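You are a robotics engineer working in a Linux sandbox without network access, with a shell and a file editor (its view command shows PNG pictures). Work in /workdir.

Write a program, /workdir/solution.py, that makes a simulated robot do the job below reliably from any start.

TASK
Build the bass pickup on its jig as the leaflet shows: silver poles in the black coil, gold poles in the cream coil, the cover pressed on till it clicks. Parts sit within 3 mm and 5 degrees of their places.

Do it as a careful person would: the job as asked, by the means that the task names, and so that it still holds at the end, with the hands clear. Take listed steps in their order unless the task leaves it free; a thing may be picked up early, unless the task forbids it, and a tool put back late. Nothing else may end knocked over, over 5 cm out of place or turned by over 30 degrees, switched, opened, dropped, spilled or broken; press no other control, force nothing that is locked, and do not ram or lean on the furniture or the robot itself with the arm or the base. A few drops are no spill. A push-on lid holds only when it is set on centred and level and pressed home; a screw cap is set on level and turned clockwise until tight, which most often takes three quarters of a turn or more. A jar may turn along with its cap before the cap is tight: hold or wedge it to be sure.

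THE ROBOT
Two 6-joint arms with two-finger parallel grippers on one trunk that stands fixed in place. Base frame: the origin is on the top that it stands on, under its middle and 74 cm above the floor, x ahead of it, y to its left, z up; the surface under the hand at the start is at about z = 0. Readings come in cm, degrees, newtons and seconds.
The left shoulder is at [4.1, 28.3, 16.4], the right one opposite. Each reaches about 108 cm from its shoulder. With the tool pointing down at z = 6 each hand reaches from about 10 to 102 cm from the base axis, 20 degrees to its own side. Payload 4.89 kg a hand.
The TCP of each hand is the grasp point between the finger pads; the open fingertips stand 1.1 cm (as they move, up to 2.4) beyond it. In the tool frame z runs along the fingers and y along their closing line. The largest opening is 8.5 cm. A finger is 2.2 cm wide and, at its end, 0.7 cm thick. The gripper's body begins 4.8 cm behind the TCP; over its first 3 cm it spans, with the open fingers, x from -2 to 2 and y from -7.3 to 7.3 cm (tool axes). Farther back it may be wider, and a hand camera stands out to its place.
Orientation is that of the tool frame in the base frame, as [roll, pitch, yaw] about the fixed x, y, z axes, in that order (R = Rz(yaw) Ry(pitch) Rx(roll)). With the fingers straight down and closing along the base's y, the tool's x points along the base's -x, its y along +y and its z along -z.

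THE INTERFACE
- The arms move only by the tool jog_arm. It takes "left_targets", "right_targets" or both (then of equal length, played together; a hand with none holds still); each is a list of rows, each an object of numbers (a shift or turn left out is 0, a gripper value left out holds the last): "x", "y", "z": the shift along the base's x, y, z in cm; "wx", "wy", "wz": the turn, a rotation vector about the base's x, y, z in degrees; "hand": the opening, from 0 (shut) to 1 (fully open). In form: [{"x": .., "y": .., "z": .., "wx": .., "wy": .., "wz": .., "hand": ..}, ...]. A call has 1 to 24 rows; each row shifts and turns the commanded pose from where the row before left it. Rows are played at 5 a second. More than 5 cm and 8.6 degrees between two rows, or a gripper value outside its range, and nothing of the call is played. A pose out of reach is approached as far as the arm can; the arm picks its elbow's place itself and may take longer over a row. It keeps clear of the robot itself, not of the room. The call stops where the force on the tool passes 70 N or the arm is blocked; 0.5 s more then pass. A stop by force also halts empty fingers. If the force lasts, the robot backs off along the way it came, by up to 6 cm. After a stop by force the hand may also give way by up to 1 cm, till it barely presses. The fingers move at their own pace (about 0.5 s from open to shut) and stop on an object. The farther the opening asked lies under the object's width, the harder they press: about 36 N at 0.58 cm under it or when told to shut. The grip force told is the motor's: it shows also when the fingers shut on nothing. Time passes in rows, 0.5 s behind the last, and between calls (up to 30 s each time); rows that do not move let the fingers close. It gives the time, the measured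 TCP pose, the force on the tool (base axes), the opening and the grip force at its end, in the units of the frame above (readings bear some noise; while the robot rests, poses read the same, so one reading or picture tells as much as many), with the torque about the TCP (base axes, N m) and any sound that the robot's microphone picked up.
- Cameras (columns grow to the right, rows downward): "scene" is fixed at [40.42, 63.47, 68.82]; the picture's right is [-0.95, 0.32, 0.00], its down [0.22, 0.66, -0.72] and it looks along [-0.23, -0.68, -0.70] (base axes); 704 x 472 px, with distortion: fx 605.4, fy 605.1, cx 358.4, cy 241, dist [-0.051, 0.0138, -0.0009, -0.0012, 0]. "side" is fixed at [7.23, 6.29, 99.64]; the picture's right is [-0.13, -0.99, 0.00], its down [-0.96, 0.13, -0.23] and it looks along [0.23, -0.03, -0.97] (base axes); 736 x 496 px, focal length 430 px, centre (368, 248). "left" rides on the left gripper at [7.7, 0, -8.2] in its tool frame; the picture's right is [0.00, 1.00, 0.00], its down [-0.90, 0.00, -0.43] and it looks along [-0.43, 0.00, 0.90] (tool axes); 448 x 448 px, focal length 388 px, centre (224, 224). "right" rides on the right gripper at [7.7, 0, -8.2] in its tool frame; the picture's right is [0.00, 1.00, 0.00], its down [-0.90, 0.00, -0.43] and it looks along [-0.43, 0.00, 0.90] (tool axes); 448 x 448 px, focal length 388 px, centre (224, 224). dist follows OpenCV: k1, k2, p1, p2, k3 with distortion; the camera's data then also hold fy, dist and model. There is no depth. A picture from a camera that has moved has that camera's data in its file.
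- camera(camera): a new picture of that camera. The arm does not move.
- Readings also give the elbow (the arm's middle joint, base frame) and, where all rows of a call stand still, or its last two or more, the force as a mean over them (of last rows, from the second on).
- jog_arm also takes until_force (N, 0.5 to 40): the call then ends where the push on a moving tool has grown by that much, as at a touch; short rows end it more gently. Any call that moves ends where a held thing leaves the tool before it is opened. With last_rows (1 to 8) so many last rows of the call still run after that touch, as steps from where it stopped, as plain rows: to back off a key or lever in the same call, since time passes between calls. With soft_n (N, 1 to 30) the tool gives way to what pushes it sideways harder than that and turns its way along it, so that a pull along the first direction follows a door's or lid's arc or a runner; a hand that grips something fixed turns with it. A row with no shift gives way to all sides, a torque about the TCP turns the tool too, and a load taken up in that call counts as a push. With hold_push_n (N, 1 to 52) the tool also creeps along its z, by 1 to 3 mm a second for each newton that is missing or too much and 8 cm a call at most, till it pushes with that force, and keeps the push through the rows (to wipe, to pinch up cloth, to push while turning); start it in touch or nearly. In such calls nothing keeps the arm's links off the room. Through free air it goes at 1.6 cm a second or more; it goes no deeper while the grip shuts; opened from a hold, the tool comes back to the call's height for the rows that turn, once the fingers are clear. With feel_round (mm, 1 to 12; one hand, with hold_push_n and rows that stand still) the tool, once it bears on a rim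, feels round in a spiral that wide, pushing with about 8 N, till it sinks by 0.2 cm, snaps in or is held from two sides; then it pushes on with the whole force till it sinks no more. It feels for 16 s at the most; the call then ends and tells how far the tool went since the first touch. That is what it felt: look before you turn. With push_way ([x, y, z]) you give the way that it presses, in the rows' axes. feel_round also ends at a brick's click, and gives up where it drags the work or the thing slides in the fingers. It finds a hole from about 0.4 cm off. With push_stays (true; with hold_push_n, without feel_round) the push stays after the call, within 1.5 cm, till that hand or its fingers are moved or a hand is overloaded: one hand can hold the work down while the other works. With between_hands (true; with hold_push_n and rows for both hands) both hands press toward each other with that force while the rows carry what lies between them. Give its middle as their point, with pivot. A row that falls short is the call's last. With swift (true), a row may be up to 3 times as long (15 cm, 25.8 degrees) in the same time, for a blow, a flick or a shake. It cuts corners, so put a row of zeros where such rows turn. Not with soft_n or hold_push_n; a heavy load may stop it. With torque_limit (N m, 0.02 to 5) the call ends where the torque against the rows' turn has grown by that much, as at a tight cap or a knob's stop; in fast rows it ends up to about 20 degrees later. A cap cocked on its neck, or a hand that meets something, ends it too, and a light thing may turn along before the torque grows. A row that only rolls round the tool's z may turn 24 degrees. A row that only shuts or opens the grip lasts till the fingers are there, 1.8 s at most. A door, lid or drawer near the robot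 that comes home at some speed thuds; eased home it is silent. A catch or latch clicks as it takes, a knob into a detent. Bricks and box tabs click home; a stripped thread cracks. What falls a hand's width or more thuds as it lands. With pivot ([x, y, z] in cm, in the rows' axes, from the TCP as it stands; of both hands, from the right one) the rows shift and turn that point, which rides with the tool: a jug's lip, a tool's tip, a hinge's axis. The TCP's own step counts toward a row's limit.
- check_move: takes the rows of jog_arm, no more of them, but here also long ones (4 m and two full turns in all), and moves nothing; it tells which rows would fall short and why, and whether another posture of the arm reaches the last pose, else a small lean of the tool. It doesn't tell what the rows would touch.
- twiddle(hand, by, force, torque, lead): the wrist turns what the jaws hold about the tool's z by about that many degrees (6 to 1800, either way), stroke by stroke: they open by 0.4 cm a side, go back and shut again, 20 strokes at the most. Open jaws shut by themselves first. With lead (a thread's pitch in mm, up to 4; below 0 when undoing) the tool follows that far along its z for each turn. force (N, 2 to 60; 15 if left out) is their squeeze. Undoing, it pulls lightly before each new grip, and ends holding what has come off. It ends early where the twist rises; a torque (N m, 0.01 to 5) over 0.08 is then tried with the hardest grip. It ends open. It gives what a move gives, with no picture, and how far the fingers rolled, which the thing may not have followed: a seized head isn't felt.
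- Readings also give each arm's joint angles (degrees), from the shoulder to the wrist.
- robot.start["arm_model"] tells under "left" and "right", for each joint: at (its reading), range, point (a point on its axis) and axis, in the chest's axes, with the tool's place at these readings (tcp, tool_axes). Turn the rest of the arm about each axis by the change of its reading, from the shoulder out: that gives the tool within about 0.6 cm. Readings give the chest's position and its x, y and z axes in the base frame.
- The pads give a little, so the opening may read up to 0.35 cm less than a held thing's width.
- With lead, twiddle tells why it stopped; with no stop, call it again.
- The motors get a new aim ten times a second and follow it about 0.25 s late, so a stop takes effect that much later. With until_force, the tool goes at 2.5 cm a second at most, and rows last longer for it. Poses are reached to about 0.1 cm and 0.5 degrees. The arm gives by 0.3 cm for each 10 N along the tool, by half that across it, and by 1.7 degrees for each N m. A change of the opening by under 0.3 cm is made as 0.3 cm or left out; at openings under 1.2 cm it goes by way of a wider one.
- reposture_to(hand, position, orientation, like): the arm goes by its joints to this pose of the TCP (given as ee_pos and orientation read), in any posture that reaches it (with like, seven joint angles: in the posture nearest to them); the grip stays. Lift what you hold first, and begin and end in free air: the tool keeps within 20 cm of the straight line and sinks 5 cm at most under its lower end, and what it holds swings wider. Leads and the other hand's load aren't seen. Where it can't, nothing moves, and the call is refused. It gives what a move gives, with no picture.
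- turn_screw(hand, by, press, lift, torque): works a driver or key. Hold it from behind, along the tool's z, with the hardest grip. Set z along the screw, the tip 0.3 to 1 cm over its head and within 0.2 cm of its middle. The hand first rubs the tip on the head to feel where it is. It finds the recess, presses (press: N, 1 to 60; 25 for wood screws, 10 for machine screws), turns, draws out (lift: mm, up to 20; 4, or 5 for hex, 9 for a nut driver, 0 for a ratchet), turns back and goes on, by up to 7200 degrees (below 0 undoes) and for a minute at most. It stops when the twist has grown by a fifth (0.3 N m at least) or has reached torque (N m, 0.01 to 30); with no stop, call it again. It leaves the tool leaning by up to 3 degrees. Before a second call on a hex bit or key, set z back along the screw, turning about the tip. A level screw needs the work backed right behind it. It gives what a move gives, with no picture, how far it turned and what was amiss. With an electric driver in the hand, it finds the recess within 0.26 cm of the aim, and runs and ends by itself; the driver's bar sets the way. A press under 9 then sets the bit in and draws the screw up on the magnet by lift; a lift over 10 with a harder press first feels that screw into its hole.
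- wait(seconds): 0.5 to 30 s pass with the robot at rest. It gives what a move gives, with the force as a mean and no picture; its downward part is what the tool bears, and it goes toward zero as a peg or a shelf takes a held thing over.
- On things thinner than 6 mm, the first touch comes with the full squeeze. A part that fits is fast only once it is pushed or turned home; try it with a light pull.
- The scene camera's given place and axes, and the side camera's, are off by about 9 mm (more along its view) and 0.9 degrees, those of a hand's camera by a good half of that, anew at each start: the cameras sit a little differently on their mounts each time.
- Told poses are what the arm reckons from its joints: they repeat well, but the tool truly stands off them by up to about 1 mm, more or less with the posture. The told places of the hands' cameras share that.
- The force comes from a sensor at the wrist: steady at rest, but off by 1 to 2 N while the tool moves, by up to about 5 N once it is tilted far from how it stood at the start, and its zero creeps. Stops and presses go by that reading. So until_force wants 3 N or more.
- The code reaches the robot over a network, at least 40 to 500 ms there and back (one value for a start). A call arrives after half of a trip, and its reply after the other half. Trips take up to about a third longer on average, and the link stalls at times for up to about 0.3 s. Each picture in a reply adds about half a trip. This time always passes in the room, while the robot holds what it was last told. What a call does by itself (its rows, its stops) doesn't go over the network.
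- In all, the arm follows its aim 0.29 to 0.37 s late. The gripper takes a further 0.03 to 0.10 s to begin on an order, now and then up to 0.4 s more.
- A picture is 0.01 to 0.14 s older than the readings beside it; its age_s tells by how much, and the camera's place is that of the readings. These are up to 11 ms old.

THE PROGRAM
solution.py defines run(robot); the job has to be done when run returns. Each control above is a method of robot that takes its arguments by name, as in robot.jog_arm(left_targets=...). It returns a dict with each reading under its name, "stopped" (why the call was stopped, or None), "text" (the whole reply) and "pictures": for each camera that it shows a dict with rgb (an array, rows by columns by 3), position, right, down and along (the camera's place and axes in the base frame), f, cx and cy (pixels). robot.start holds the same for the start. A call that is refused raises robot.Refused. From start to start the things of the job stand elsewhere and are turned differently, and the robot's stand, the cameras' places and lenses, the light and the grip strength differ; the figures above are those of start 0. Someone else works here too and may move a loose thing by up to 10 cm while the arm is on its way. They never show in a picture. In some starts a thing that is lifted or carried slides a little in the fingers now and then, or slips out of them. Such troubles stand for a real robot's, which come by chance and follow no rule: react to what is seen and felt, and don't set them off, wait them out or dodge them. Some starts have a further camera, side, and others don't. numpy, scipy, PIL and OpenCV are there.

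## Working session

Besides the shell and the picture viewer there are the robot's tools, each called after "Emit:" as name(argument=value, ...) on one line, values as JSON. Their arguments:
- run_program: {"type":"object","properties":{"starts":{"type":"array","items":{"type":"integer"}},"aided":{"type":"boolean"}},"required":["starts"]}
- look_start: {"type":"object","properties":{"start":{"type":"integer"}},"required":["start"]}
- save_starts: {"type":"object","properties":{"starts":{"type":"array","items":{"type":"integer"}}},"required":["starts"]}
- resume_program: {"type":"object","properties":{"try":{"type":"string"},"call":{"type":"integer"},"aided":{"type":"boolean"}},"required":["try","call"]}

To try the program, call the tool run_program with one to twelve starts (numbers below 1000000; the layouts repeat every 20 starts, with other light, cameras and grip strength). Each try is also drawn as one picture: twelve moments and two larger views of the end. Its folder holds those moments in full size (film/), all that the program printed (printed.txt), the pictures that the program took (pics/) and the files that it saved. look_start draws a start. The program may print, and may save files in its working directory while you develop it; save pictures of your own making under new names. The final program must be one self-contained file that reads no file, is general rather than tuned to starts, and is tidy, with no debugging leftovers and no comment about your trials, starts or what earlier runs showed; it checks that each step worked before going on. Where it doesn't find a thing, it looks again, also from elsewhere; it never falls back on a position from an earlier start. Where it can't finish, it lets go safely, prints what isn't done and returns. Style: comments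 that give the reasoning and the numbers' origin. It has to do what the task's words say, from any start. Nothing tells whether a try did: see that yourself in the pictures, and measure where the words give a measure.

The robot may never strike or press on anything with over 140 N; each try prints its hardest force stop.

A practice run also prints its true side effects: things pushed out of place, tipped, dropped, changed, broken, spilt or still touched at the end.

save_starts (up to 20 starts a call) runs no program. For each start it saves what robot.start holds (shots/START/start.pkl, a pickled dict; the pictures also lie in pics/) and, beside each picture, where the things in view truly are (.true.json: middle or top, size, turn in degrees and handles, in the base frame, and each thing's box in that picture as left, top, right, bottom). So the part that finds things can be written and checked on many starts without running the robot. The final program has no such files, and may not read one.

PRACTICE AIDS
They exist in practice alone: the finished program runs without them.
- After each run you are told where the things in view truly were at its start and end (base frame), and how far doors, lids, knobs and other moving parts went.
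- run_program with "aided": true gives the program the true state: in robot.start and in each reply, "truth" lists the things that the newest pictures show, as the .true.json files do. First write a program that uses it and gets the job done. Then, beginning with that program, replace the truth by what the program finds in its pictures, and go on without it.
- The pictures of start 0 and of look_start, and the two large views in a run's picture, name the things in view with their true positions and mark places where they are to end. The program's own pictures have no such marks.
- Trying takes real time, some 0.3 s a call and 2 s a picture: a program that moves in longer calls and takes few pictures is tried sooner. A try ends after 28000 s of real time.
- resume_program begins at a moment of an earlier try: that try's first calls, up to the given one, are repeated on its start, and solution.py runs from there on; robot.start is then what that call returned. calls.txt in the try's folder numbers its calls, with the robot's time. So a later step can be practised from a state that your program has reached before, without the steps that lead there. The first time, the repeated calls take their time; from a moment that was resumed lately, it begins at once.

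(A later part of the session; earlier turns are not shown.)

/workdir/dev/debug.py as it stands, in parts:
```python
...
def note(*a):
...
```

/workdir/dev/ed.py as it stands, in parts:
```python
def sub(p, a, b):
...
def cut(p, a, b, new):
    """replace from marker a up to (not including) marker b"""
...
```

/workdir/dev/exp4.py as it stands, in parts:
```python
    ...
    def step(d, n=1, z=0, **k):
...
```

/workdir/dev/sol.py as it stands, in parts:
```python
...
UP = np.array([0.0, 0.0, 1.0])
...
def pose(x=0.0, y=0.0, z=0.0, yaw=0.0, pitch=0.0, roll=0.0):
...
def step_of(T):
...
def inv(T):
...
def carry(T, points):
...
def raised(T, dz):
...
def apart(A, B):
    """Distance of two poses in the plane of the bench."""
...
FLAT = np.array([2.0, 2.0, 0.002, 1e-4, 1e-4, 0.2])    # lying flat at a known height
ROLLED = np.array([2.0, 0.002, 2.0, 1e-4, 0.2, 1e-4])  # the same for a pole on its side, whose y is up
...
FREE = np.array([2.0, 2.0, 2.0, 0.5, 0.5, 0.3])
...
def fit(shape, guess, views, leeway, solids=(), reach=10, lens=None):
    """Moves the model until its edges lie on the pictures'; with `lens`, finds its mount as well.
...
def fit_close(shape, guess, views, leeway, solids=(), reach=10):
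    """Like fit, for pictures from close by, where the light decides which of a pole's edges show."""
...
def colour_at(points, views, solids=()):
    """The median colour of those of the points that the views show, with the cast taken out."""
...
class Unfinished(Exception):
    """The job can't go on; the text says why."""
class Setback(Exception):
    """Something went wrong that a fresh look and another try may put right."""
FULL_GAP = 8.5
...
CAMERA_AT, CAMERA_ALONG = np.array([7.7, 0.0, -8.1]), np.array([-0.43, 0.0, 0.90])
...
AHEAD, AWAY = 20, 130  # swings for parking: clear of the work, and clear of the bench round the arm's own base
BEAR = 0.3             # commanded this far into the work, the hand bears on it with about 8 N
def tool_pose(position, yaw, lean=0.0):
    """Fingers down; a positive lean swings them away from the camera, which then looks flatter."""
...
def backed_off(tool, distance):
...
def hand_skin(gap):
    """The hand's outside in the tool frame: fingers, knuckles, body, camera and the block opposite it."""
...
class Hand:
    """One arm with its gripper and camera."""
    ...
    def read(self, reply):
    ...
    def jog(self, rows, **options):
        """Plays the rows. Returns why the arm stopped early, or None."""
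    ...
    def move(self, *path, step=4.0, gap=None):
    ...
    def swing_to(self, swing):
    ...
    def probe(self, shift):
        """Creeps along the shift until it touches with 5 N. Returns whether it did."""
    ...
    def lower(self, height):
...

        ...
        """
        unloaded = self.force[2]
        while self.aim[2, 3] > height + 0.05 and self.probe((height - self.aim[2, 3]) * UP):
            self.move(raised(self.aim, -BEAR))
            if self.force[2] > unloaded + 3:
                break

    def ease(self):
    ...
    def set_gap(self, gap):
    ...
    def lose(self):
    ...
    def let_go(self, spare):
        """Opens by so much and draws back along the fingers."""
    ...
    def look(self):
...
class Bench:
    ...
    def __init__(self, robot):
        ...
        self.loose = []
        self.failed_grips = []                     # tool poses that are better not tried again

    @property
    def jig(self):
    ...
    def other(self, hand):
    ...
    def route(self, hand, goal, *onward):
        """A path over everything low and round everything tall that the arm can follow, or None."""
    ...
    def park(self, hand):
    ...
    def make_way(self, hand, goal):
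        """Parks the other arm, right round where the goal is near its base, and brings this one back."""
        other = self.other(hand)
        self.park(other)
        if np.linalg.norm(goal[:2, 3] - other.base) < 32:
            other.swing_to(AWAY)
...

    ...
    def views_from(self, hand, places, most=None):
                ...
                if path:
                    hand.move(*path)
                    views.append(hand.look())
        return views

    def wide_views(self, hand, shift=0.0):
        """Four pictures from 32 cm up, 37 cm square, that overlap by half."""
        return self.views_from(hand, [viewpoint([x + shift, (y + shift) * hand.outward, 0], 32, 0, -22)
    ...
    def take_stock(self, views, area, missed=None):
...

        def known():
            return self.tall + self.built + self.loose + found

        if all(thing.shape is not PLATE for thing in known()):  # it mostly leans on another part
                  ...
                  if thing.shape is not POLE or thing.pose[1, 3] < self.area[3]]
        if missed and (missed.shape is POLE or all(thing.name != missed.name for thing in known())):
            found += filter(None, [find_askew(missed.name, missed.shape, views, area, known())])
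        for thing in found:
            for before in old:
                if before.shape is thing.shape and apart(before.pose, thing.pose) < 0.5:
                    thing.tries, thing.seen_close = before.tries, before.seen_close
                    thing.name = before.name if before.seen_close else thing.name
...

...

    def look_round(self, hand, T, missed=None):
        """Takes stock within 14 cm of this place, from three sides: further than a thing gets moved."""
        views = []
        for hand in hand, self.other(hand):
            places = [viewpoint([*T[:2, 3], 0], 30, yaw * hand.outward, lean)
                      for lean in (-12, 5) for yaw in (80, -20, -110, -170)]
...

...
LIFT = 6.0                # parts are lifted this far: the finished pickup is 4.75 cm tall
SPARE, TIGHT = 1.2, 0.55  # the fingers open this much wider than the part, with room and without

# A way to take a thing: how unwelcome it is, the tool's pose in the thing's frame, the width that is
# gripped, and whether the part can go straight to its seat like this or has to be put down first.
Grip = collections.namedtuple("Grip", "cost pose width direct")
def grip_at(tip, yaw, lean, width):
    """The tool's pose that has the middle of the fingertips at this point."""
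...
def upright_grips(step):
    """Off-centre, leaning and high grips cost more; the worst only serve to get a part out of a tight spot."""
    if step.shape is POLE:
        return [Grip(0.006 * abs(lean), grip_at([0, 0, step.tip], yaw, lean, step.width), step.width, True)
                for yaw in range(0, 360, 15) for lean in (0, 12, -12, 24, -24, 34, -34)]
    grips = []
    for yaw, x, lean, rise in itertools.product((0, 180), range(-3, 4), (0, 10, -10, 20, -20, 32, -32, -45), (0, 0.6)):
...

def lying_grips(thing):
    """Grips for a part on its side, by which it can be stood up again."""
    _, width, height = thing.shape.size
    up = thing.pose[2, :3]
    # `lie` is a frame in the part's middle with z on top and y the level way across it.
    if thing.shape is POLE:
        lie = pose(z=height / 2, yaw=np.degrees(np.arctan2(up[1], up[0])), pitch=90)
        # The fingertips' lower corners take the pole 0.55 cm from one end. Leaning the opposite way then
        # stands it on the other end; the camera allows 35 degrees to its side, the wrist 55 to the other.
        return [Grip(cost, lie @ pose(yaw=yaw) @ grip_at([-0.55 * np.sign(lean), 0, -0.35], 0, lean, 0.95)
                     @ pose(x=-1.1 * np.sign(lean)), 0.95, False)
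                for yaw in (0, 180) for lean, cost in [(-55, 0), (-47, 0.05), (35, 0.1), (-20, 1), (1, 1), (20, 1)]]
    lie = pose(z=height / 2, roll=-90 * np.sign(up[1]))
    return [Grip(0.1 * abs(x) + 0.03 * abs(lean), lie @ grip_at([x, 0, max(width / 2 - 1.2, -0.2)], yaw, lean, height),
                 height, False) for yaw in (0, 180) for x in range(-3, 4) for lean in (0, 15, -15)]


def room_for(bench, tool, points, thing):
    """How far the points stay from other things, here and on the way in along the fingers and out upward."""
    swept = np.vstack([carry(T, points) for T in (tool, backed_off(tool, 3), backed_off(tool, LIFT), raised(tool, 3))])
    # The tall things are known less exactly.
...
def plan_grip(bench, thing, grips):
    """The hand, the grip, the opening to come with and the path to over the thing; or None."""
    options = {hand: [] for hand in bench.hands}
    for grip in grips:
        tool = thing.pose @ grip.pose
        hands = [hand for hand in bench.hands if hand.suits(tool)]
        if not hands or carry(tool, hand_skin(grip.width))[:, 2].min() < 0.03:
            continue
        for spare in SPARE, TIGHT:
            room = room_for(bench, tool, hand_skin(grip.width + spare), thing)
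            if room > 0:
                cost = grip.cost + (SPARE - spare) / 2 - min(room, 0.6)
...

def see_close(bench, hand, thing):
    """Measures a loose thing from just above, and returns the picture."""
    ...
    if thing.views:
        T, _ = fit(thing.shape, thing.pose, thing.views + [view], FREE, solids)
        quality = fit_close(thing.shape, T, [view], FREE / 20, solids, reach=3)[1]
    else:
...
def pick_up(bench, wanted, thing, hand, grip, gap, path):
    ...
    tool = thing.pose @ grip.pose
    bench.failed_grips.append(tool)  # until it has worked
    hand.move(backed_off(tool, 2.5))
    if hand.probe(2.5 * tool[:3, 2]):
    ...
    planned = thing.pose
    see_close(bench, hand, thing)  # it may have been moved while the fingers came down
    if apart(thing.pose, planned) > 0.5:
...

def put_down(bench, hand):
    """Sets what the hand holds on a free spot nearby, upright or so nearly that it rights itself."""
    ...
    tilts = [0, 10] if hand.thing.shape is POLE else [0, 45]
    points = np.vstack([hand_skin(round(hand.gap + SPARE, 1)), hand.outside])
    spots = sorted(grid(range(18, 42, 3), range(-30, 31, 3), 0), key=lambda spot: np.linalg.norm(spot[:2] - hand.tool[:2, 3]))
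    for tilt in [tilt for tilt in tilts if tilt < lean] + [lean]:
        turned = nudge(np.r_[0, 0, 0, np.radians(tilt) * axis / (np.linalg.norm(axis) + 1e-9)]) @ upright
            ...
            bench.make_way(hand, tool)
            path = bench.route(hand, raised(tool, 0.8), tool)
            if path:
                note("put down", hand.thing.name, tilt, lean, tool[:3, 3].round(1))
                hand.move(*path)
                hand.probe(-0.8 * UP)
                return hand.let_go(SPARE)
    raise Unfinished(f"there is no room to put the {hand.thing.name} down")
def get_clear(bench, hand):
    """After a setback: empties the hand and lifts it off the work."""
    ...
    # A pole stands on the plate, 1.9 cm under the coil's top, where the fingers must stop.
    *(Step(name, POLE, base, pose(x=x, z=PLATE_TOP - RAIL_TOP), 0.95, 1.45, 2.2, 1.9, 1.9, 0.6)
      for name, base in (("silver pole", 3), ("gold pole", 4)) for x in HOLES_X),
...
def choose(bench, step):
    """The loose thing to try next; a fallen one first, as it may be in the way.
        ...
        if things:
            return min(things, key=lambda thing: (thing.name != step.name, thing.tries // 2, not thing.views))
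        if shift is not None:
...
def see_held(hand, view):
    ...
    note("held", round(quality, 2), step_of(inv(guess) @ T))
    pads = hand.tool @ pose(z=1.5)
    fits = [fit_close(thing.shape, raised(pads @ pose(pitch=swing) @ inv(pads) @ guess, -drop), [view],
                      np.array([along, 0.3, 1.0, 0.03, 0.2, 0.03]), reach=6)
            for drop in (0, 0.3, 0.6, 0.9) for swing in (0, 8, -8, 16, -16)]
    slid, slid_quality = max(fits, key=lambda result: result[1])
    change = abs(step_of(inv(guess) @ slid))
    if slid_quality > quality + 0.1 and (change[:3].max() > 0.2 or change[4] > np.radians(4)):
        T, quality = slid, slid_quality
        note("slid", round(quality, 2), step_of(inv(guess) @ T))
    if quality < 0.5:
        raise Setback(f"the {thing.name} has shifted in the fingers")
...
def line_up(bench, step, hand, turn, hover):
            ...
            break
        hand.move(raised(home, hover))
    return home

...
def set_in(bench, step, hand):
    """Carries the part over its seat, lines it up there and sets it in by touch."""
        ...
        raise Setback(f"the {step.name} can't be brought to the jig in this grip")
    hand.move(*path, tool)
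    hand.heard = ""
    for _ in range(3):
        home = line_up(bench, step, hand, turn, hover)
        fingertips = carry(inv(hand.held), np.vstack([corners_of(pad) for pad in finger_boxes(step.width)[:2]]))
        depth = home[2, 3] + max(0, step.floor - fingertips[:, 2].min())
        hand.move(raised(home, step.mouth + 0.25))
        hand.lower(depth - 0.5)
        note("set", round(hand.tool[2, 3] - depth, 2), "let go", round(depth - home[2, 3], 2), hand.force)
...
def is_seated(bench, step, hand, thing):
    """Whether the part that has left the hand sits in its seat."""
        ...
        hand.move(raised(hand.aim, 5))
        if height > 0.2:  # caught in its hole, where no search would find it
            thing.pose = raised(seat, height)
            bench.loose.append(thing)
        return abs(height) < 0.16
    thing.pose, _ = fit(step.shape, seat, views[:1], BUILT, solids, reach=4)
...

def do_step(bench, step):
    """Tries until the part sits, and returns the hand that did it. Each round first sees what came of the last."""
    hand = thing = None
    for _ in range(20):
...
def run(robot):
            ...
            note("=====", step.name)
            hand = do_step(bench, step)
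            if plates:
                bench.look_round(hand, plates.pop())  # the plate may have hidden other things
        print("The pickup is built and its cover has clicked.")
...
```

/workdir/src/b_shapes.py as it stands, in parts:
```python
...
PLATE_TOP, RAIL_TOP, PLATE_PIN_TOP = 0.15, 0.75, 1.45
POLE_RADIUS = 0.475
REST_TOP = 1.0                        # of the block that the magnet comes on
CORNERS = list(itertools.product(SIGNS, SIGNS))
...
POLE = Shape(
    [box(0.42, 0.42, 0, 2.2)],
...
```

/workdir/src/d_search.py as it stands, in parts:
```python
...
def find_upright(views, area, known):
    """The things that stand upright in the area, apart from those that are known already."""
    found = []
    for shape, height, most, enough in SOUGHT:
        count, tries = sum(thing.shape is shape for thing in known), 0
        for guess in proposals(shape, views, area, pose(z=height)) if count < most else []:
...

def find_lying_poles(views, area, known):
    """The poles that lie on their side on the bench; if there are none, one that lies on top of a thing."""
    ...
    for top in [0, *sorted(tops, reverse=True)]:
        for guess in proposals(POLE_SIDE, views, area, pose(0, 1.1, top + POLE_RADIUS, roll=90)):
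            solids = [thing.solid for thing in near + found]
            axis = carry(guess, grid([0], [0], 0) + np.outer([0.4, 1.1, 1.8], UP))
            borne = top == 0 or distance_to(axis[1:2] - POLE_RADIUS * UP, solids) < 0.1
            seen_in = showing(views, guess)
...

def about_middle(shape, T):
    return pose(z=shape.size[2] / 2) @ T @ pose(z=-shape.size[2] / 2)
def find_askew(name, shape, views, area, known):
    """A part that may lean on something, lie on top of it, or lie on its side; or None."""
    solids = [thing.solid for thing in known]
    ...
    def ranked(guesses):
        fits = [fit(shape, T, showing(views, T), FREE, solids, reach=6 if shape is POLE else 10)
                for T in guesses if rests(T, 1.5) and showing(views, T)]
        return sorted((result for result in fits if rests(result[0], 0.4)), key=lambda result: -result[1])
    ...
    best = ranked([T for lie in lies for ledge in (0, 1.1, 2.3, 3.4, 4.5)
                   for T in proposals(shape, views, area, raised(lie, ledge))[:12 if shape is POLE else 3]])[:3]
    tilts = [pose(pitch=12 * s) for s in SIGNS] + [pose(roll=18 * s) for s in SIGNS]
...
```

```bash
cd /workdir; grep -E " set (0\.[2-9]|1\.)" runs/01[23]_*/notes.txt | grep -v 013_start0 | cut -c1-100; grep -E "felt" runs/01[23]_*/notes.txt | grep -v 013_start0 | cut -c1-140; grep -E " set (0\.[01])" runs/013_*/notes.txt | awk '{print $3,$6}' | sort | tail -8
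```

```text
runs/012_start10/notes.txt:#78 set 1.7 let go 0.0 [-1.3 -1.4  5.4]
runs/012_start13/notes.txt:#56 set 1.8 let go 0.44 [0.4 0.3 7.6]
runs/012_start13/notes.txt:#57 set 1.63 let go 0.65 [0.  0.2 6.5]
runs/012_start13/notes.txt:#58 set 1.51 let go 0.65 [ 0.7 -0.2  5.9]
runs/012_start13/notes.txt:#64 set 1.76 let go 0.47 [1.  0.1 5.7]
runs/012_start13/notes.txt:#67 set 1.59 let go 0.57 [-0.5 -0.3  5.4]
runs/012_start13/notes.txt:#68 set 1.5 let go 0.57 [ 0.5 -0.6  6.9]
runs/012_start13/notes.txt:#74 set 1.77 let go 0.45 [-0.1  0.2  8. ]
runs/012_start13/notes.txt:#76 set 1.55 let go 0.66 [-0.1  0.4  7.7]
runs/012_start13/notes.txt:#77 set 1.48 let go 0.66 [-0.1  0.5  7. ]
runs/012_start13/notes.txt:#83 set 1.62 let go 0.62 [ 0.5 -0.6  7.3]
runs/012_start13/notes.txt:#84 set 1.37 let go 0.76 [1.1 2.1 8.2]
runs/012_start13/notes.txt:#85 set 1.34 let go 0.89 [1.  0.7 5.9]
runs/012_start13/notes.txt:#91 set 1.75 let go 0.46 [-0.1  1.2  7.4]
runs/012_start13/notes.txt:#92 set 1.54 let go 0.64 [-0.2  0.6  7.8]
runs/012_start13/notes.txt:#93 set 1.46 let go 0.64 [-0.2  0.5  7.4]
runs/012_start17/notes.txt:#61 set 1.33 let go 0.65 [-0.6 -2.3  6.8]
runs/012_start17/notes.txt:#65 set 1.29 let go 0.6 [-1.7 -2.8  7.3]
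runs/012_start17/notes.txt:#77 set 0.22 let go 0.0 [-0.4 -1.   6.9]
runs/012_start9/notes.txt:#39 set 0.52 let go 0.0 [-0.8  3.9  5.6]
runs/012_start9/notes.txt:#90 set 1.85 let go 0.0 [ 0.2 -0.9  5.8]
runs/013_start1/notes.txt:#71 set 1.14 let go 1.23 [-1.2 -1.8  9.2]
runs/013_start16/notes.txt:#40 set 0.75 let go 0.45 [-0.2  0.1  6.2]
runs/013_start4/notes.txt:#77 set 1.58 let go 0.0 [-1.   1.7  5.9]
runs/013_start5/notes.txt:#75 set 0.83 let go 0.96 [ 1.1 -0.1  7.1]
runs/013_start9/notes.txt:#70 set 0.61 let go 0.0 [-0.3  0.8  8.2]
runs/012_start10/notes.txt:#78 felt 0.17 [-1.3 -0.5  8.9] [0.12 0.01 -0.17 | -0.4 -2.2 -1.1]
runs/012_start12/notes.txt:#30 felt 0.08 [ 0.  -9.6  3. ] [0.27 -0.15 -0.09 | -1.2 -2.8 0.6]
runs/012_start13/notes.txt:#56 felt 1.61 [ 0.5 -0.7  6.6] [0.20 -0.26 -2.05 | -0.1 -0.2 -0.1]
runs/012_start13/notes.txt:#57 felt 1.52 [ 0.5 -1.2  6.2] [0.24 -0.07 -2.17 | 0.3 -0.4 0.1]
runs/012_start13/notes.txt:#58 felt 1.42 [-0.1 -0.6  7. ] [0.24 -0.03 -2.08 | 0.0 -0.0 -0.1]
runs/012_start13/notes.txt:#64 felt 1.62 [0.5 0.7 5.4] [0.28 0.03 -2.09 | 0.1 -0.1 0.1]
runs/012_start13/notes.txt:#67 felt 1.53 [-0.3 -0.2  5.4] [0.35 0.09 -2.10 | -0.0 0.3 0.3]
runs/012_start13/notes.txt:#68 felt 1.43 [ 0.  -1.   5.7] [0.30 -0.04 -2.00 | -0.2 -0.6 -0.2]
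runs/012_start13/notes.txt:#74 felt 1.59 [-0.4  0.8  7.5] [-0.35 -0.02 -2.04 | 0.0 -0.3 -0.3]
runs/012_start13/notes.txt:#76 felt 1.45 [ 0.8 -0.5  7.3] [-0.53 0.07 -2.09 | -0.3 0.1 0.5]
runs/012_start13/notes.txt:#77 felt 1.4 [-0.8  0.1  6.9] [-0.44 0.01 -2.05 | 0.1 -0.3 -0.1]
runs/012_start13/notes.txt:#83 felt 1.51 [ 1.1 -0.4  6. ] [0.25 0.01 -2.13 | 0.5 0.2 -0.2]
runs/012_start13/notes.txt:#84 felt 1.35 [1.4 0.3 6. ] [0.31 0.06 -2.11 | 0.1 0.0 -0.1]
runs/012_start13/notes.txt:#85 felt 1.32 [0.7 0.  5.5] [0.13 0.03 -2.21 | -0.0 0.1 0.3]
runs/012_start13/notes.txt:#91 felt 1.57 [-0.4  0.8  7.2] [-0.27 0.04 -2.03 | 0.0 0.2 0.1]
runs/012_start13/notes.txt:#92 felt 1.46 [-0.5  0.4  7.7] [-0.33 -0.02 -2.10 | -0.3 0.1 -0.0]
runs/012_start13/notes.txt:#93 felt 1.42 [ 0.1 -0.7  7. ] [-0.39 0.07 -2.06 | 0.4 0.1 -0.1]
runs/012_start14/notes.txt:#30 felt -0.06 [-0.7  0.5  7.8] [0.08 -0.09 0.06 | -0.8 0.8 -1.2]
runs/012_start17/notes.txt:#61 felt 0.01 [-1.1 -1.1  8.1] [0.08 0.14 -0.66 | 0.5 -0.6 0.2]
runs/012_start17/notes.txt:#65 felt 0.03 [-1.  -1.6  8. ] [0.04 0.06 -0.63 | 0.5 -0.3 0.2]
runs/012_start9/notes.txt:#39 felt 0.03 [-0.9  0.   8.1] [0.18 -0.03 -0.03 | -0.5 0.1 -0.7]
runs/012_start9/notes.txt:#90 felt 0.3 [-2.2 -0.9  7.1] [-0.14 -0.25 -0.28 | -2.2 3.0 0.3]
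runs/013_start1/notes.txt:#71 felt -0.13 [-1.3 -2.2  8.9] [0.48 -0.08 -1.03 | -0.1 -0.4 -0.7]
runs/013_start16/notes.txt:#40 felt 0.01 [-0.8 -1.6  7.8] [-0.04 -0.18 -0.46 | -0.1 0.7 -0.0]
runs/013_start4/notes.txt:#77 felt 0.08 [-0.6 -1.2  7.5] [-0.20 -0.02 -0.08 | -0.5 2.8 1.2]
runs/013_start5/notes.txt:#75 felt -0.07 [ 0.5 -1.7  7.8] [0.47 0.09 -0.76 | -0.1 -1.0 -0.2]
runs/013_start9/notes.txt:#70 felt -0.23 [-0.3 -0.6  8. ] [-0.43 0.01 0.01 | 0.7 -1.7 -0.1]
0.05 0.0
0.05 0.0
0.1 0.0
0.1 0.0
0.11 0.0
0.11 0.0
0.14 0.0
0.15 0.0
```

```bash
cd /workdir; python3 - <<'E'
import sys; sys.path.insert(0,'dev')
from ed import *
# ---- search
cut('d_search.py','def find_lying_poles','def about_middle','''def find_lying_pole(views, area, known):
    """A pole that lies on its side, on the bench or else on top of a thing; or None."""
    x0, x1, y0, y1 = area
    near = [thing for thing in known if x0 - 8 < thing.pose[0, 3] < x1 + 8 and y0 - 8 < thing.pose[1, 3] < y1 + 8]
    solids = [thing.solid for thing in near]
    tops = {round(T[2, 3] + high[2], 1) for T, boxes in solids for low, high in boxes
            if high[2] < 3 and (high - low)[:2].min() > 2}
    for top in [0, *sorted(tops, reverse=True)]:
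        for guess in proposals(POLE_SIDE, views, area, pose(0, 1.1, top + POLE_RADIUS, roll=90)):
            axis, seen_in = carry(guess, np.outer([1.1, 0.4, 1.8], UP)), showing(views, guess)
            borne = top == 0 or distance_to(axis[:1] - POLE_RADIUS * UP, solids) < 0.1
            if borne and distance_to(axis, solids) > 0.3 and end_contrast(guess, seen_in) > 0.2:
                T, quality = fit(POLE_SIDE, guess, seen_in, ROLLED, solids, reach=4)
                note("lying?", top, round(quality, 2), carry(T, [0, 0, 1.1]).round(1), len(seen_in), round(float(end_contrast(T, seen_in)), 2))
                # On the jig, other edges can mimic a pole's, so more is asked there.
                if quality > (0.85 if top else 0.7) and end_contrast(T, seen_in) > 0.3:
                    return Thing("fallen pole", POLE, T)
    return None


''')
sub('d_search.py','''    """A part that may lean on something, lie on top of it, or lie on its side; or None."""''','''    """One of the larger parts, which may lean on something, lie on top of it, or lie on its side; or None."""''')
sub('d_search.py','''FREE, solids, reach=6 if shape is POLE else 10)
                for T in guesses if rests(T, 1.5) and showing(views, T)]''','''FREE, solids)
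                for T in guesses if rests(T, 1.5) and showing(views, T)]''')
sub('d_search.py','''[:12 if shape is POLE else 3]])[:3]''','''[:3]])[:3]''')
# ---- hand
sub('e_hand.py','''        unloaded = self.force[2]
        while self.aim[2, 3] > height + 0.05 and self.probe((height - self.aim[2, 3]) * UP):
            self.move(raised(self.aim, -BEAR))
            if self.force[2] > unloaded + 3:
                break
''','''        for _ in range(4):
            if self.aim[2, 3] < height + 0.05 or not self.probe((height - self.aim[2, 3]) * UP):
                break
            self.move(raised(self.aim, -BEAR))
            if self.tool[2, 3] - self.aim[2, 3] > BEAR / 2:
                break
''')
# ---- bench
sub('f_bench.py','''        self.failed_grips = []                     # tool poses that are better not tried again
''','''        self.failed_grips = []                     # tool poses that are better not tried again
        self.working = self.hands[0]               # the hand that the other has last made way for
''')
sub('f_bench.py','''        other = self.other(hand)
        self.park(other)
''','''        self.working, other = hand, self.other(hand)
        self.park(other)
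''')
sub('f_bench.py','''            return self.tall + self.built + self.loose + found
''','''            return self.tall + bases + self.built + self.loose + found
''')
sub('f_bench.py','''        found = []

''','''        bases, found = [Thing("arm base", ARM_BASE, pose(*hand.base)) for hand in self.hands], []

''')
sub('f_bench.py','''        if missed and (missed.shape is POLE or all(thing.name != missed.name for thing in known())):
            found += filter(None, [find_askew(missed.name, missed.shape, views, area, known())])
''','''        if missed and missed.shape is POLE:
            if sum(thing.shape is POLE for thing in known()) < 2 * len(HOLES_X):
                found += filter(None, [find_lying_pole(views, area, known())])
        elif missed and all(thing.name != missed.name for thing in known()):
            found += filter(None, [find_askew(missed.name, missed.shape, views, area, known())])
''')
sub('f_bench.py','''    def look_round(self, hand, T, missed=None):
        """Takes stock within 14 cm of this place, from three sides: further than a thing gets moved."""
        views = []
        for hand in hand, self.other(hand):
''','''    def look_round(self, T, missed=None):
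        """Takes stock within 14 cm of this place, from three sides: further than a thing gets moved."""
        views = []
        for hand in self.working, self.other(self.working):
''')
sub('f_bench.py','''                if before.shape is thing.shape and apart(before.pose, thing.pose) < 0.5:
''','''                if before.shape is thing.shape and before.lying == thing.lying and apart(before.pose, thing.pose) < 0.5:
''')
# ---- handling
sub('g_handling.py','''        return [Grip(0.006 * abs(lean), grip_at([0, 0, step.tip], yaw, lean, step.width), step.width, True)
                for yaw in range(0, 360, 15) for lean in (0, 12, -12, 24, -24, 34, -34)]
''','''        return [Grip(0.012 * abs(lean), grip_at([0, 0, step.tip], yaw, lean, step.width), step.width, abs(lean) < 30)
                for yaw in range(0, 360, 15) for lean in (0, 12, -12, 24, -24, 34, -34)]
''')
cut('g_handling.py','def lying_grips','def room_for','''def lying_grips(thing):
    """Grips for a part on its side. They are set out in a frame in its middle, with z up and x along it."""
    _, width, height = thing.shape.size
    if thing.shape is not POLE:
        lie = pose(z=height / 2, roll=-90 * np.sign(thing.pose[2, 1]))
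        return [Grip(0.1 * abs(x) + 0.03 * abs(lean), lie @ grip_at([x, 0, max(width / 2 - 1.2, -0.2)], yaw, lean, height),
                     height, False) for yaw in (0, 180) for x in range(-3, 4) for lean in (0, 15, -15)]
    grips = []
    for yaw, lean in itertools.product((0, 180), (0, 10, 20)):
        lie = pose(z=height / 2, roll=-90) @ pose(yaw=90 + yaw)
        # The pads' corners take a pole just short of its middle, which leaves an end free for the other hand.
        across = lie @ grip_at([-0.1, 0, -0.3], 0, -lean, POLE_WIDTH) @ pose(x=1.1)
        grips.append(Grip(0.01 * lean, across, POLE_WIDTH, False))
        # One that has rolled against something is first fetched from there by its ends.
        grips += [Grip(1.5 + 0.01 * lean, lie @ pose(yaw=90) @ grip_at([x, 0, -0.3], 0, -lean, height) @ pose(x=1.1),
                       height, False) for x in (0.35, 1.85 * (lean == 0))]
    return grips


''')
sub('b_shapes.py','''POLE_RADIUS = 0.475
''','''POLE_WIDTH = 0.95
''')
s=open('src/d_search.py').read().replace('top + POLE_RADIUS','top + POLE_WIDTH / 2').replace('POLE_RADIUS * UP','POLE_WIDTH / 2 * UP'); open('src/d_search.py','w').write(s)
sub('g_handling.py','''        if not hands or carry(tool, hand_skin(grip.width))[:, 2].min() < 0.03:
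            continue
''','''        if not hands or carry(tool, hand_skin(grip.width))[:, 2].min() < 0.03:
            continue
        if hidden(middle, carry(tool, CAMERA_AT), [tall.solid for tall in bench.tall]):
            continue
''')
sub('g_handling.py','''    options = {hand: [] for hand in bench.hands}
''','''    options, middle = {hand: [] for hand in bench.hands}, thing.outside.mean(0, keepdims=True)
''')
cut('g_handling.py','def see_close','    tool = thing.pose @ grip.pose\n    bench.failed','''def see_close(bench, hand, thing, enough):
    """Measures a loose thing from just above, and returns the picture."""
    view, solids = hand.look(), bench.solids(thing.pose, thing) + [tall.solid for tall in bench.tall]
    if thing.views:
        T, _ = fit(thing.shape, thing.pose, thing.views + [view], FREE, solids)
        quality = fit(thing.shape, T, [view], FREE / 20, solids, reach=3)[1]
    else:
        T, quality = fit_close(thing.shape, thing.pose, [view], ROLLED if thing.lying else FLAT, solids)
    note("close", thing.name, name_by_colour(thing.shape, T, [view], solids), round(quality, 2), step_of(inv(thing.pose) @ T), colour_at(carry(T, thing.shape.spots), [view], solids).round(2))
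    if quality < enough:
        raise Setback(f"the {thing.name} isn't where it was")
    thing.pose = T
    return view


def pick_up(bench, wanted, thing, hand, grip, gap, path):
    """Lifts the thing. False where, from close by, it isn't the wanted part or needs another plan."""
    planned = thing.pose
    hand.move(*path, gap=gap)
    bench.failed_grips.append(planned @ grip.pose)  # until it has worked
    view = see_close(bench, hand, thing, 0.7)
    if not thing.lying:
        name = name_by_colour(thing.shape, thing.pose, [view])
        if not name:
            raise Setback(f"what looked like the {wanted} is something else")
        thing.name, thing.seen_close = name, True
    if not thing.lying and thing.name != wanted or apart(thing.pose, planned) > 0.8:
        bench.failed_grips.pop()
        return False
''')
sub('g_handling.py','''    bench.failed_grips.append(tool)  # until it has worked
''','')
sub('g_handling.py','''    see_close(bench, hand, thing)  # it may''','''    see_close(bench, hand, thing, 0.55)  # it may''')
cut('g_handling.py','def put_down','    points = np.vstack([hand_skin(round(hand.gap + SPARE','''def hand_over(bench, giver):
    """Passes a pole that was picked up lying to the other hand, which takes it by its free end."""
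    taker, pole = bench.other(giver), giver.thing
    if giver.held[0, 2] > 0:  # its two ends are alike, so the free one can be called its top
        giver.held = giver.held @ pose(z=pole.shape.size[2], roll=180)
    # The hands meet in a V over the middle of the bench, each with its camera on the outside.
    give = tool_pose([32, 0, 12], -90 * giver.outward, 45)
    outside = giver.held[2, :2]
    grip = grip_at([0, 0, POLE_TIP], np.degrees(np.arctan2(-outside[1], -outside[0])), 0, POLE_WIDTH)
    take = give @ giver.held @ grip
    for hand, goal in (giver, give), (taker, backed_off(take, 5)):
        if hand.swing:
            hand.swing_to(AHEAD)
        path = bench.route(hand, goal)
        if not path:
            raise Setback("the hands can't meet")
        hand.move(*path, gap=POLE_WIDTH + SPARE if hand is taker else None)
    taker.move(backed_off(take, 2))
    taker.probe(2 * take[:3, 2])
    taker.set_gap(0)
    note("taken", taker.gap, taker.force, step_of(inv(take) @ taker.tool))
    if abs(taker.gap - POLE_WIDTH) > 0.3:
        taker.let_go(SPARE)
        raise Setback("the other hand missed the pole")
    taker.thing, taker.held = pole, inv(taker.tool) @ giver.tool @ giver.held
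    giver.let_go(SPARE)
    return taker


def put_down(bench, hand):
    """Sets what the hand holds on a free spot nearby, if it can upright or so nearly that it rights itself."""
    upright = inv(hand.held)
    axis = np.cross(upright[:3, 2], -UP)
    lean = np.degrees(np.arcsin(min(np.linalg.norm(axis), 1)))
    # The hand can lean by 50 degrees. A pole must stand, the others fall on their faces from 60 degrees or more.
    # Failing that, the part is laid down as it was taken, where there is more room to take it again.
    tilts = [0, lean] if lean < 50 else [lean] if hand.thing.shape is POLE else [45, lean]
''')
sub('g_handling.py','''    for tilt in [tilt for tilt in tilts if tilt < lean] + [lean]:''','''    for tilt in tilts:''')
sub('g_handling.py','''            path = bench.route(hand, raised(tool, 0.8), tool)
''','''            path = bench.route(hand, raised(tool, 1.2), tool)
''')
sub('g_handling.py','''                hand.probe(-0.8 * UP)
''','''                hand.probe(-1.4 * UP)
''')
sub('g_handling.py','''SPARE, TIGHT = 1.2, 0.55  # the fingers open this much wider than the part, with room and without
''','''SPARE, TIGHT = 1.2, 0.55  # the fingers open this much wider than the part, with room and without
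POLE_TIP = 1.45           # the fingertips' height on a pole: a third of it is between the pads
''')
# ---- job
sub('h_job.py','''PLATE_TOP - RAIL_TOP), 0.95, 1.45, 2.2, 1.9, 1.9, 0.6)''','''PLATE_TOP - RAIL_TOP), POLE_WIDTH, POLE_TIP, 2.2, 1.9, 1.9, 0.3)''')
sub('h_job.py','''            return min(things, key=lambda thing: (thing.name != step.name, thing.tries // 2, not thing.views))''',
'''            return min(things, key=lambda thing: (thing.tries // 2, not thing.lying, thing.name != step.name))''')
sub('h_job.py','''    pads = hand.tool @ pose(z=1.5)
    fits = [fit_close(thing.shape, raised(pads @ pose(pitch=swing) @ inv(pads) @ guess, -drop), [view],
                      np.array([along, 0.3, 1.0, 0.03, 0.2, 0.03]), reach=6)
            for drop in (0, 0.3, 0.6, 0.9) for swing in (0, 8, -8, 16, -16)]
    slid, slid_quality = max(fits, key=lambda result: result[1])
    change = abs(step_of(inv(guess) @ slid))
    if slid_quality > quality + 0.1 and (change[:3].max() > 0.2 or change[4] > np.radians(4)):
        T, quality = slid, slid_quality
        note("slid", round(quality, 2), step_of(inv(guess) @ T))
''','''    if thing.shape is not POLE:  # the holes behind a pole look too much like its rims to tell a slide by
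        pads = hand.tool @ pose(z=1.5)
        fits = [fit(thing.shape, raised(pads @ pose(pitch=swing) @ inv(pads) @ guess, -drop), [view],
                    np.array([along, 0.3, 1.0, 0.03, 0.2, 0.03]), reach=6)
                for drop in (0, 0.3, 0.6, 0.9) for swing in (0, 8, -8, 16, -16)]
        slid, slid_quality = max(fits, key=lambda result: result[1])
        change = abs(step_of(inv(guess) @ slid))
        if slid_quality > quality + 0.1 and (change[:3].max() > 0.2 or change[4] > np.radians(4)):
            T, quality = slid, slid_quality
            note("slid", round(quality, 2), step_of(inv(guess) @ T))
''')
sub('h_job.py','''    hand.move(*path, tool)
    hand.heard = ""
    for _ in range(3):
''','''    hand.move(*path)
    if hand.probe((tool - hand.aim)[:3, 3]):
        raise Setback(f"something is in the {step.name}'s way")
    hand.heard = ""
    for _ in range(2):
''')
sub('h_job.py','''        hand.move(raised(home, step.mouth + 0.25))
''','''        hand.move(raised(home, hover))
''')
sub('h_job.py','''        if height > 0.2:  # caught in its hole, where no search would find it
            thing.pose = raised(seat, height)
            bench.loose.append(thing)
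''','')
cut('h_job.py','def do_step','def run','''def attempt(bench, step, thing):
    """Tries to bring the thing to its seat, or to where it is easier to take. False if it was left alone."""
    plan = plan_grip(bench, thing, lying_grips(thing) if thing.lying else upright_grips(step))
    thing.tries += 1 if plan else 2
    if not plan or not pick_up(bench, step.name, thing, *plan):
        return False
    hand, grip = plan[:2]
    if grip.direct:
        set_in(bench, step, hand)
    else:
        put_down(bench, hand_over(bench, hand) if thing.lying and grip.width == POLE_WIDTH else hand)
    return True


def went_in(bench, step, thing):
    """Sees what came of an attempt: whether the part sits in its seat, or else where it is now."""
    for hand in bench.hands:
        get_clear(bench, hand)
    near_seat = thing not in bench.loose and apart(thing.pose, bench.built[step.base].pose @ step.seat) < 3
    if near_seat and is_seated(bench, step, bench.working, thing):
        return True
    bench.look_round(thing.pose, step)
    return False


def do_step(bench, step):
    thing = None
    for _ in range(16):
        try:
            if thing and went_in(bench, step, thing):
                return bench.built.append(thing)
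            thing = None
            thing = choose(bench, step)
            if not attempt(bench, step, thing):
                thing = None
        except Setback as setback:
            print(f"Setback: {setback}.")
            note("SETBACK", setback)
    raise Unfinished(f"the {step.name} couldn't be put in place")


''')
sub('h_job.py','''            hand = do_step(bench, step)
            if plates:
                bench.look_round(hand, plates.pop())''','''            do_step(bench, step)
            if plates:
                bench.look_round(plates.pop())''')
E
cat >> dev/debug.py <<'E'

# watchdog
_count = [0]
_read = Hand.read
def _read2(self, reply):
    _count[0] += 1
    if _count[0] > WATCHDOG: raise RuntimeError("watchdog")
    _read(self, reply)
Hand.read = _read2
WATCHDOG = 1000
E
cat > dev/drops.py <<'E'

# injected drops: DROPS maps a part's name to the chance that a carry of it ends in a drop
_move = Hand.move
_rng = None
_left = [MOST_DROPS]
def _move2(self, *path, step=4.0, gap=None):
    global _rng
    import sys
    if _rng is None: _rng = np.random.default_rng(int(abs(self.robot.start["left_ee_pos"][0]) * 1000) + SEED)
    if self.thing and sys._getframe(1).f_code.co_name == "set_in" and len(path) > 2 and _left[0] and _rng.random() < DROPS.get(self.thing.name.split()[-1], 0):
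        _left[0] -= 1
        rows = self.rows(path, 2.5, 8.0)
        far = [k for k, (_, T) in enumerate(rows) if apart(T, rows[-1][1]) >= NEAREST] or [0]
        rows = rows[:_rng.choice(far) + 1]
        rows[-1][0]["hand"] = min((self.gap + 1) / FULL_GAP, 1)
        thing, self.thing = self.thing, None
        self.jog(rows + [({}, rows[-1][1])])
        self.set_gap(0)
        self.thing = thing
        note("DROP", thing.name, self.tool[:3, 3].round(1))
        raise Setback(f"the {self.lose().name} was dropped on purpose")
    return _move(self, *path, step=step, gap=gap)
Hand.move = _move2
E
echo 'DROPS={"pole":0.5}; MOST_DROPS=3; SEED=0; NEAREST=0' > dev/cfg.py
bash dev/build.sh dev/debug.py dev/cfg.py dev/drops.py
cd dev; python3 - <<'E'
from sol import *
np.set_printoptions(precision=2,suppress=True)
t=Thing('p',POLE,pose(0,1.1,.475,roll=90))
for g in lying_grips(t):
    T=t.pose@g.pose
    print(round(g.cost,2),g.width,'tcp',T[:3,3],'tip',carry(T,[0,0,tip_reach(g.width)]),'x',T[:3,0],'z',T[:3,2],'low %.2f'%carry(T,hand_skin(g.width))[:,2].min(),'held mid',carry(inv(g.pose),[0,0,1.1]))
E
```

```text
0.0 0.95 tcp [-0.   -1.2   2.63] tip [-0.   -1.2   0.18] x [-0. -1.  0.] z [ 0.  0. -1.] low 0.18 held mid [-1.2   0.    2.16]
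1.5 2.2 tcp [ 0.75 -0.    2.61] tip [ 0.75 -0.    0.18] x [ 1. -0.  0.] z [ 0.  0. -1.] low 0.18 held mid [-0.75  0.    2.13]
1.5 2.2 tcp [-0.75  0.    2.61] tip [-0.75  0.    0.18] x [ 1. -0.  0.] z [ 0.  0. -1.] low 0.18 held mid [0.75 0.   2.13]
0.1 0.95 tcp [-0.   -0.76  2.79] tip [-0.   -1.18  0.37] x [-0.   -0.98  0.17] z [-0.   -0.17 -0.98] low 0.17 held mid [-1.15  0.    2.15]
1.6 2.2 tcp [ 0.31 -0.    2.76] tip [ 0.73 -0.    0.37] x [ 0.98 -0.    0.17] z [ 0.17 -0.   -0.98] low 0.17 held mid [-0.7  0.   2.2]
1.6 2.2 tcp [ 0.66 -0.    2.76] tip [ 1.08 -0.    0.37] x [ 0.98 -0.    0.17] z [ 0.17 -0.   -0.98] low 0.17 held mid [-1.05  0.    2.14]
0.2 0.95 tcp [-0.   -0.29  2.86] tip [-0.   -1.13  0.55] x [-0.   -0.94  0.34] z [-0.   -0.34 -0.94] low 0.16 held mid [-1.09  0.    2.14]
1.7 2.2 tcp [-0.15  0.    2.84] tip [ 0.68 -0.    0.55] x [ 0.94 -0.    0.34] z [ 0.34 -0.   -0.94] low 0.16 held mid [-0.67  0.    2.27]
1.7 2.2 tcp [0.2  0.   2.84] tip [ 1.03 -0.    0.55] x [ 0.94 -0.    0.34] z [ 0.34 -0.   -0.94] low 0.16 held mid [-1.    0.    2.15]
0.0 0.95 tcp [0.   1.2  2.63] tip [0.   1.2  0.18] x [0. 1. 0.] z [ 0.  0. -1.] low 0.18 held mid [-1.2  -0.    2.16]
1.5 2.2 tcp [-0.75  0.    2.61] tip [-0.75  0.    0.18] x [-1.  0.  0.] z [ 0.  0. -1.] low 0.18 held mid [-0.75  0.    2.13]
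1.5 2.2 tcp [ 0.75 -0.    2.61] tip [ 0.75 -0.    0.18] x [-1.  0.  0.] z [ 0.  0. -1.] low 0.18 held mid [0.75 0.   2.13]
0.1 0.95 tcp [0.   0.76 2.79] tip [0.   1.18 0.37] x [0.   0.98 0.17] z [ 0.    0.17 -0.98] low 0.17 held mid [-1.15  0.    2.15]
1.6 2.2 tcp [-0.31  0.    2.76] tip [-0.73  0.    0.37] x [-0.98  0.    0.17] z [-0.17  0.   -0.98] low 0.17 held mid [-0.7  0.   2.2]
1.6 2.2 tcp [-0.66  0.    2.76] tip [-1.08  0.    0.37] x [-0.98  0.    0.17] z [-0.17  0.   -0.98] low 0.17 held mid [-1.05  0.    2.14]
0.2 0.95 tcp [0.   0.29 2.86] tip [0.   1.13 0.55] x [0.   0.94 0.34] z [ 0.    0.34 -0.94] low 0.16 held mid [-1.09 -0.    2.14]
1.7 2.2 tcp [0.15 0.   2.84] tip [-0.68  0.    0.55] x [-0.94  0.    0.34] z [-0.34  0.   -0.94] low 0.16 held mid [-0.67  0.    2.27]
1.7 2.2 tcp [-0.2   0.    2.84] tip [-1.03  0.    0.55] x [-0.94  0.    0.34] z [-0.34  0.   -0.94] low 0.16 held mid [-1.    0.    2.15]
```

```bash
cd /workdir && wc -l src/*.py && ls runs | tail -20
```

```text
   73 src/a_head.py
  212 src/b_shapes.py
  177 src/c_vision.py
  246 src/d_search.py
  223 src/e_hand.py
  174 src/f_bench.py
  210 src/g_handling.py
  260 src/h_job.py
 1575 total
012_start14
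012_start15
012_start16
012_start17
012_start18
012_start19
012_start3
012_start9
013_start0
013_start1
013_start11
013_start12
013_start13
013_start16
013_start18
013_start2
013_start4
013_start5
013_start7
013_start9
```

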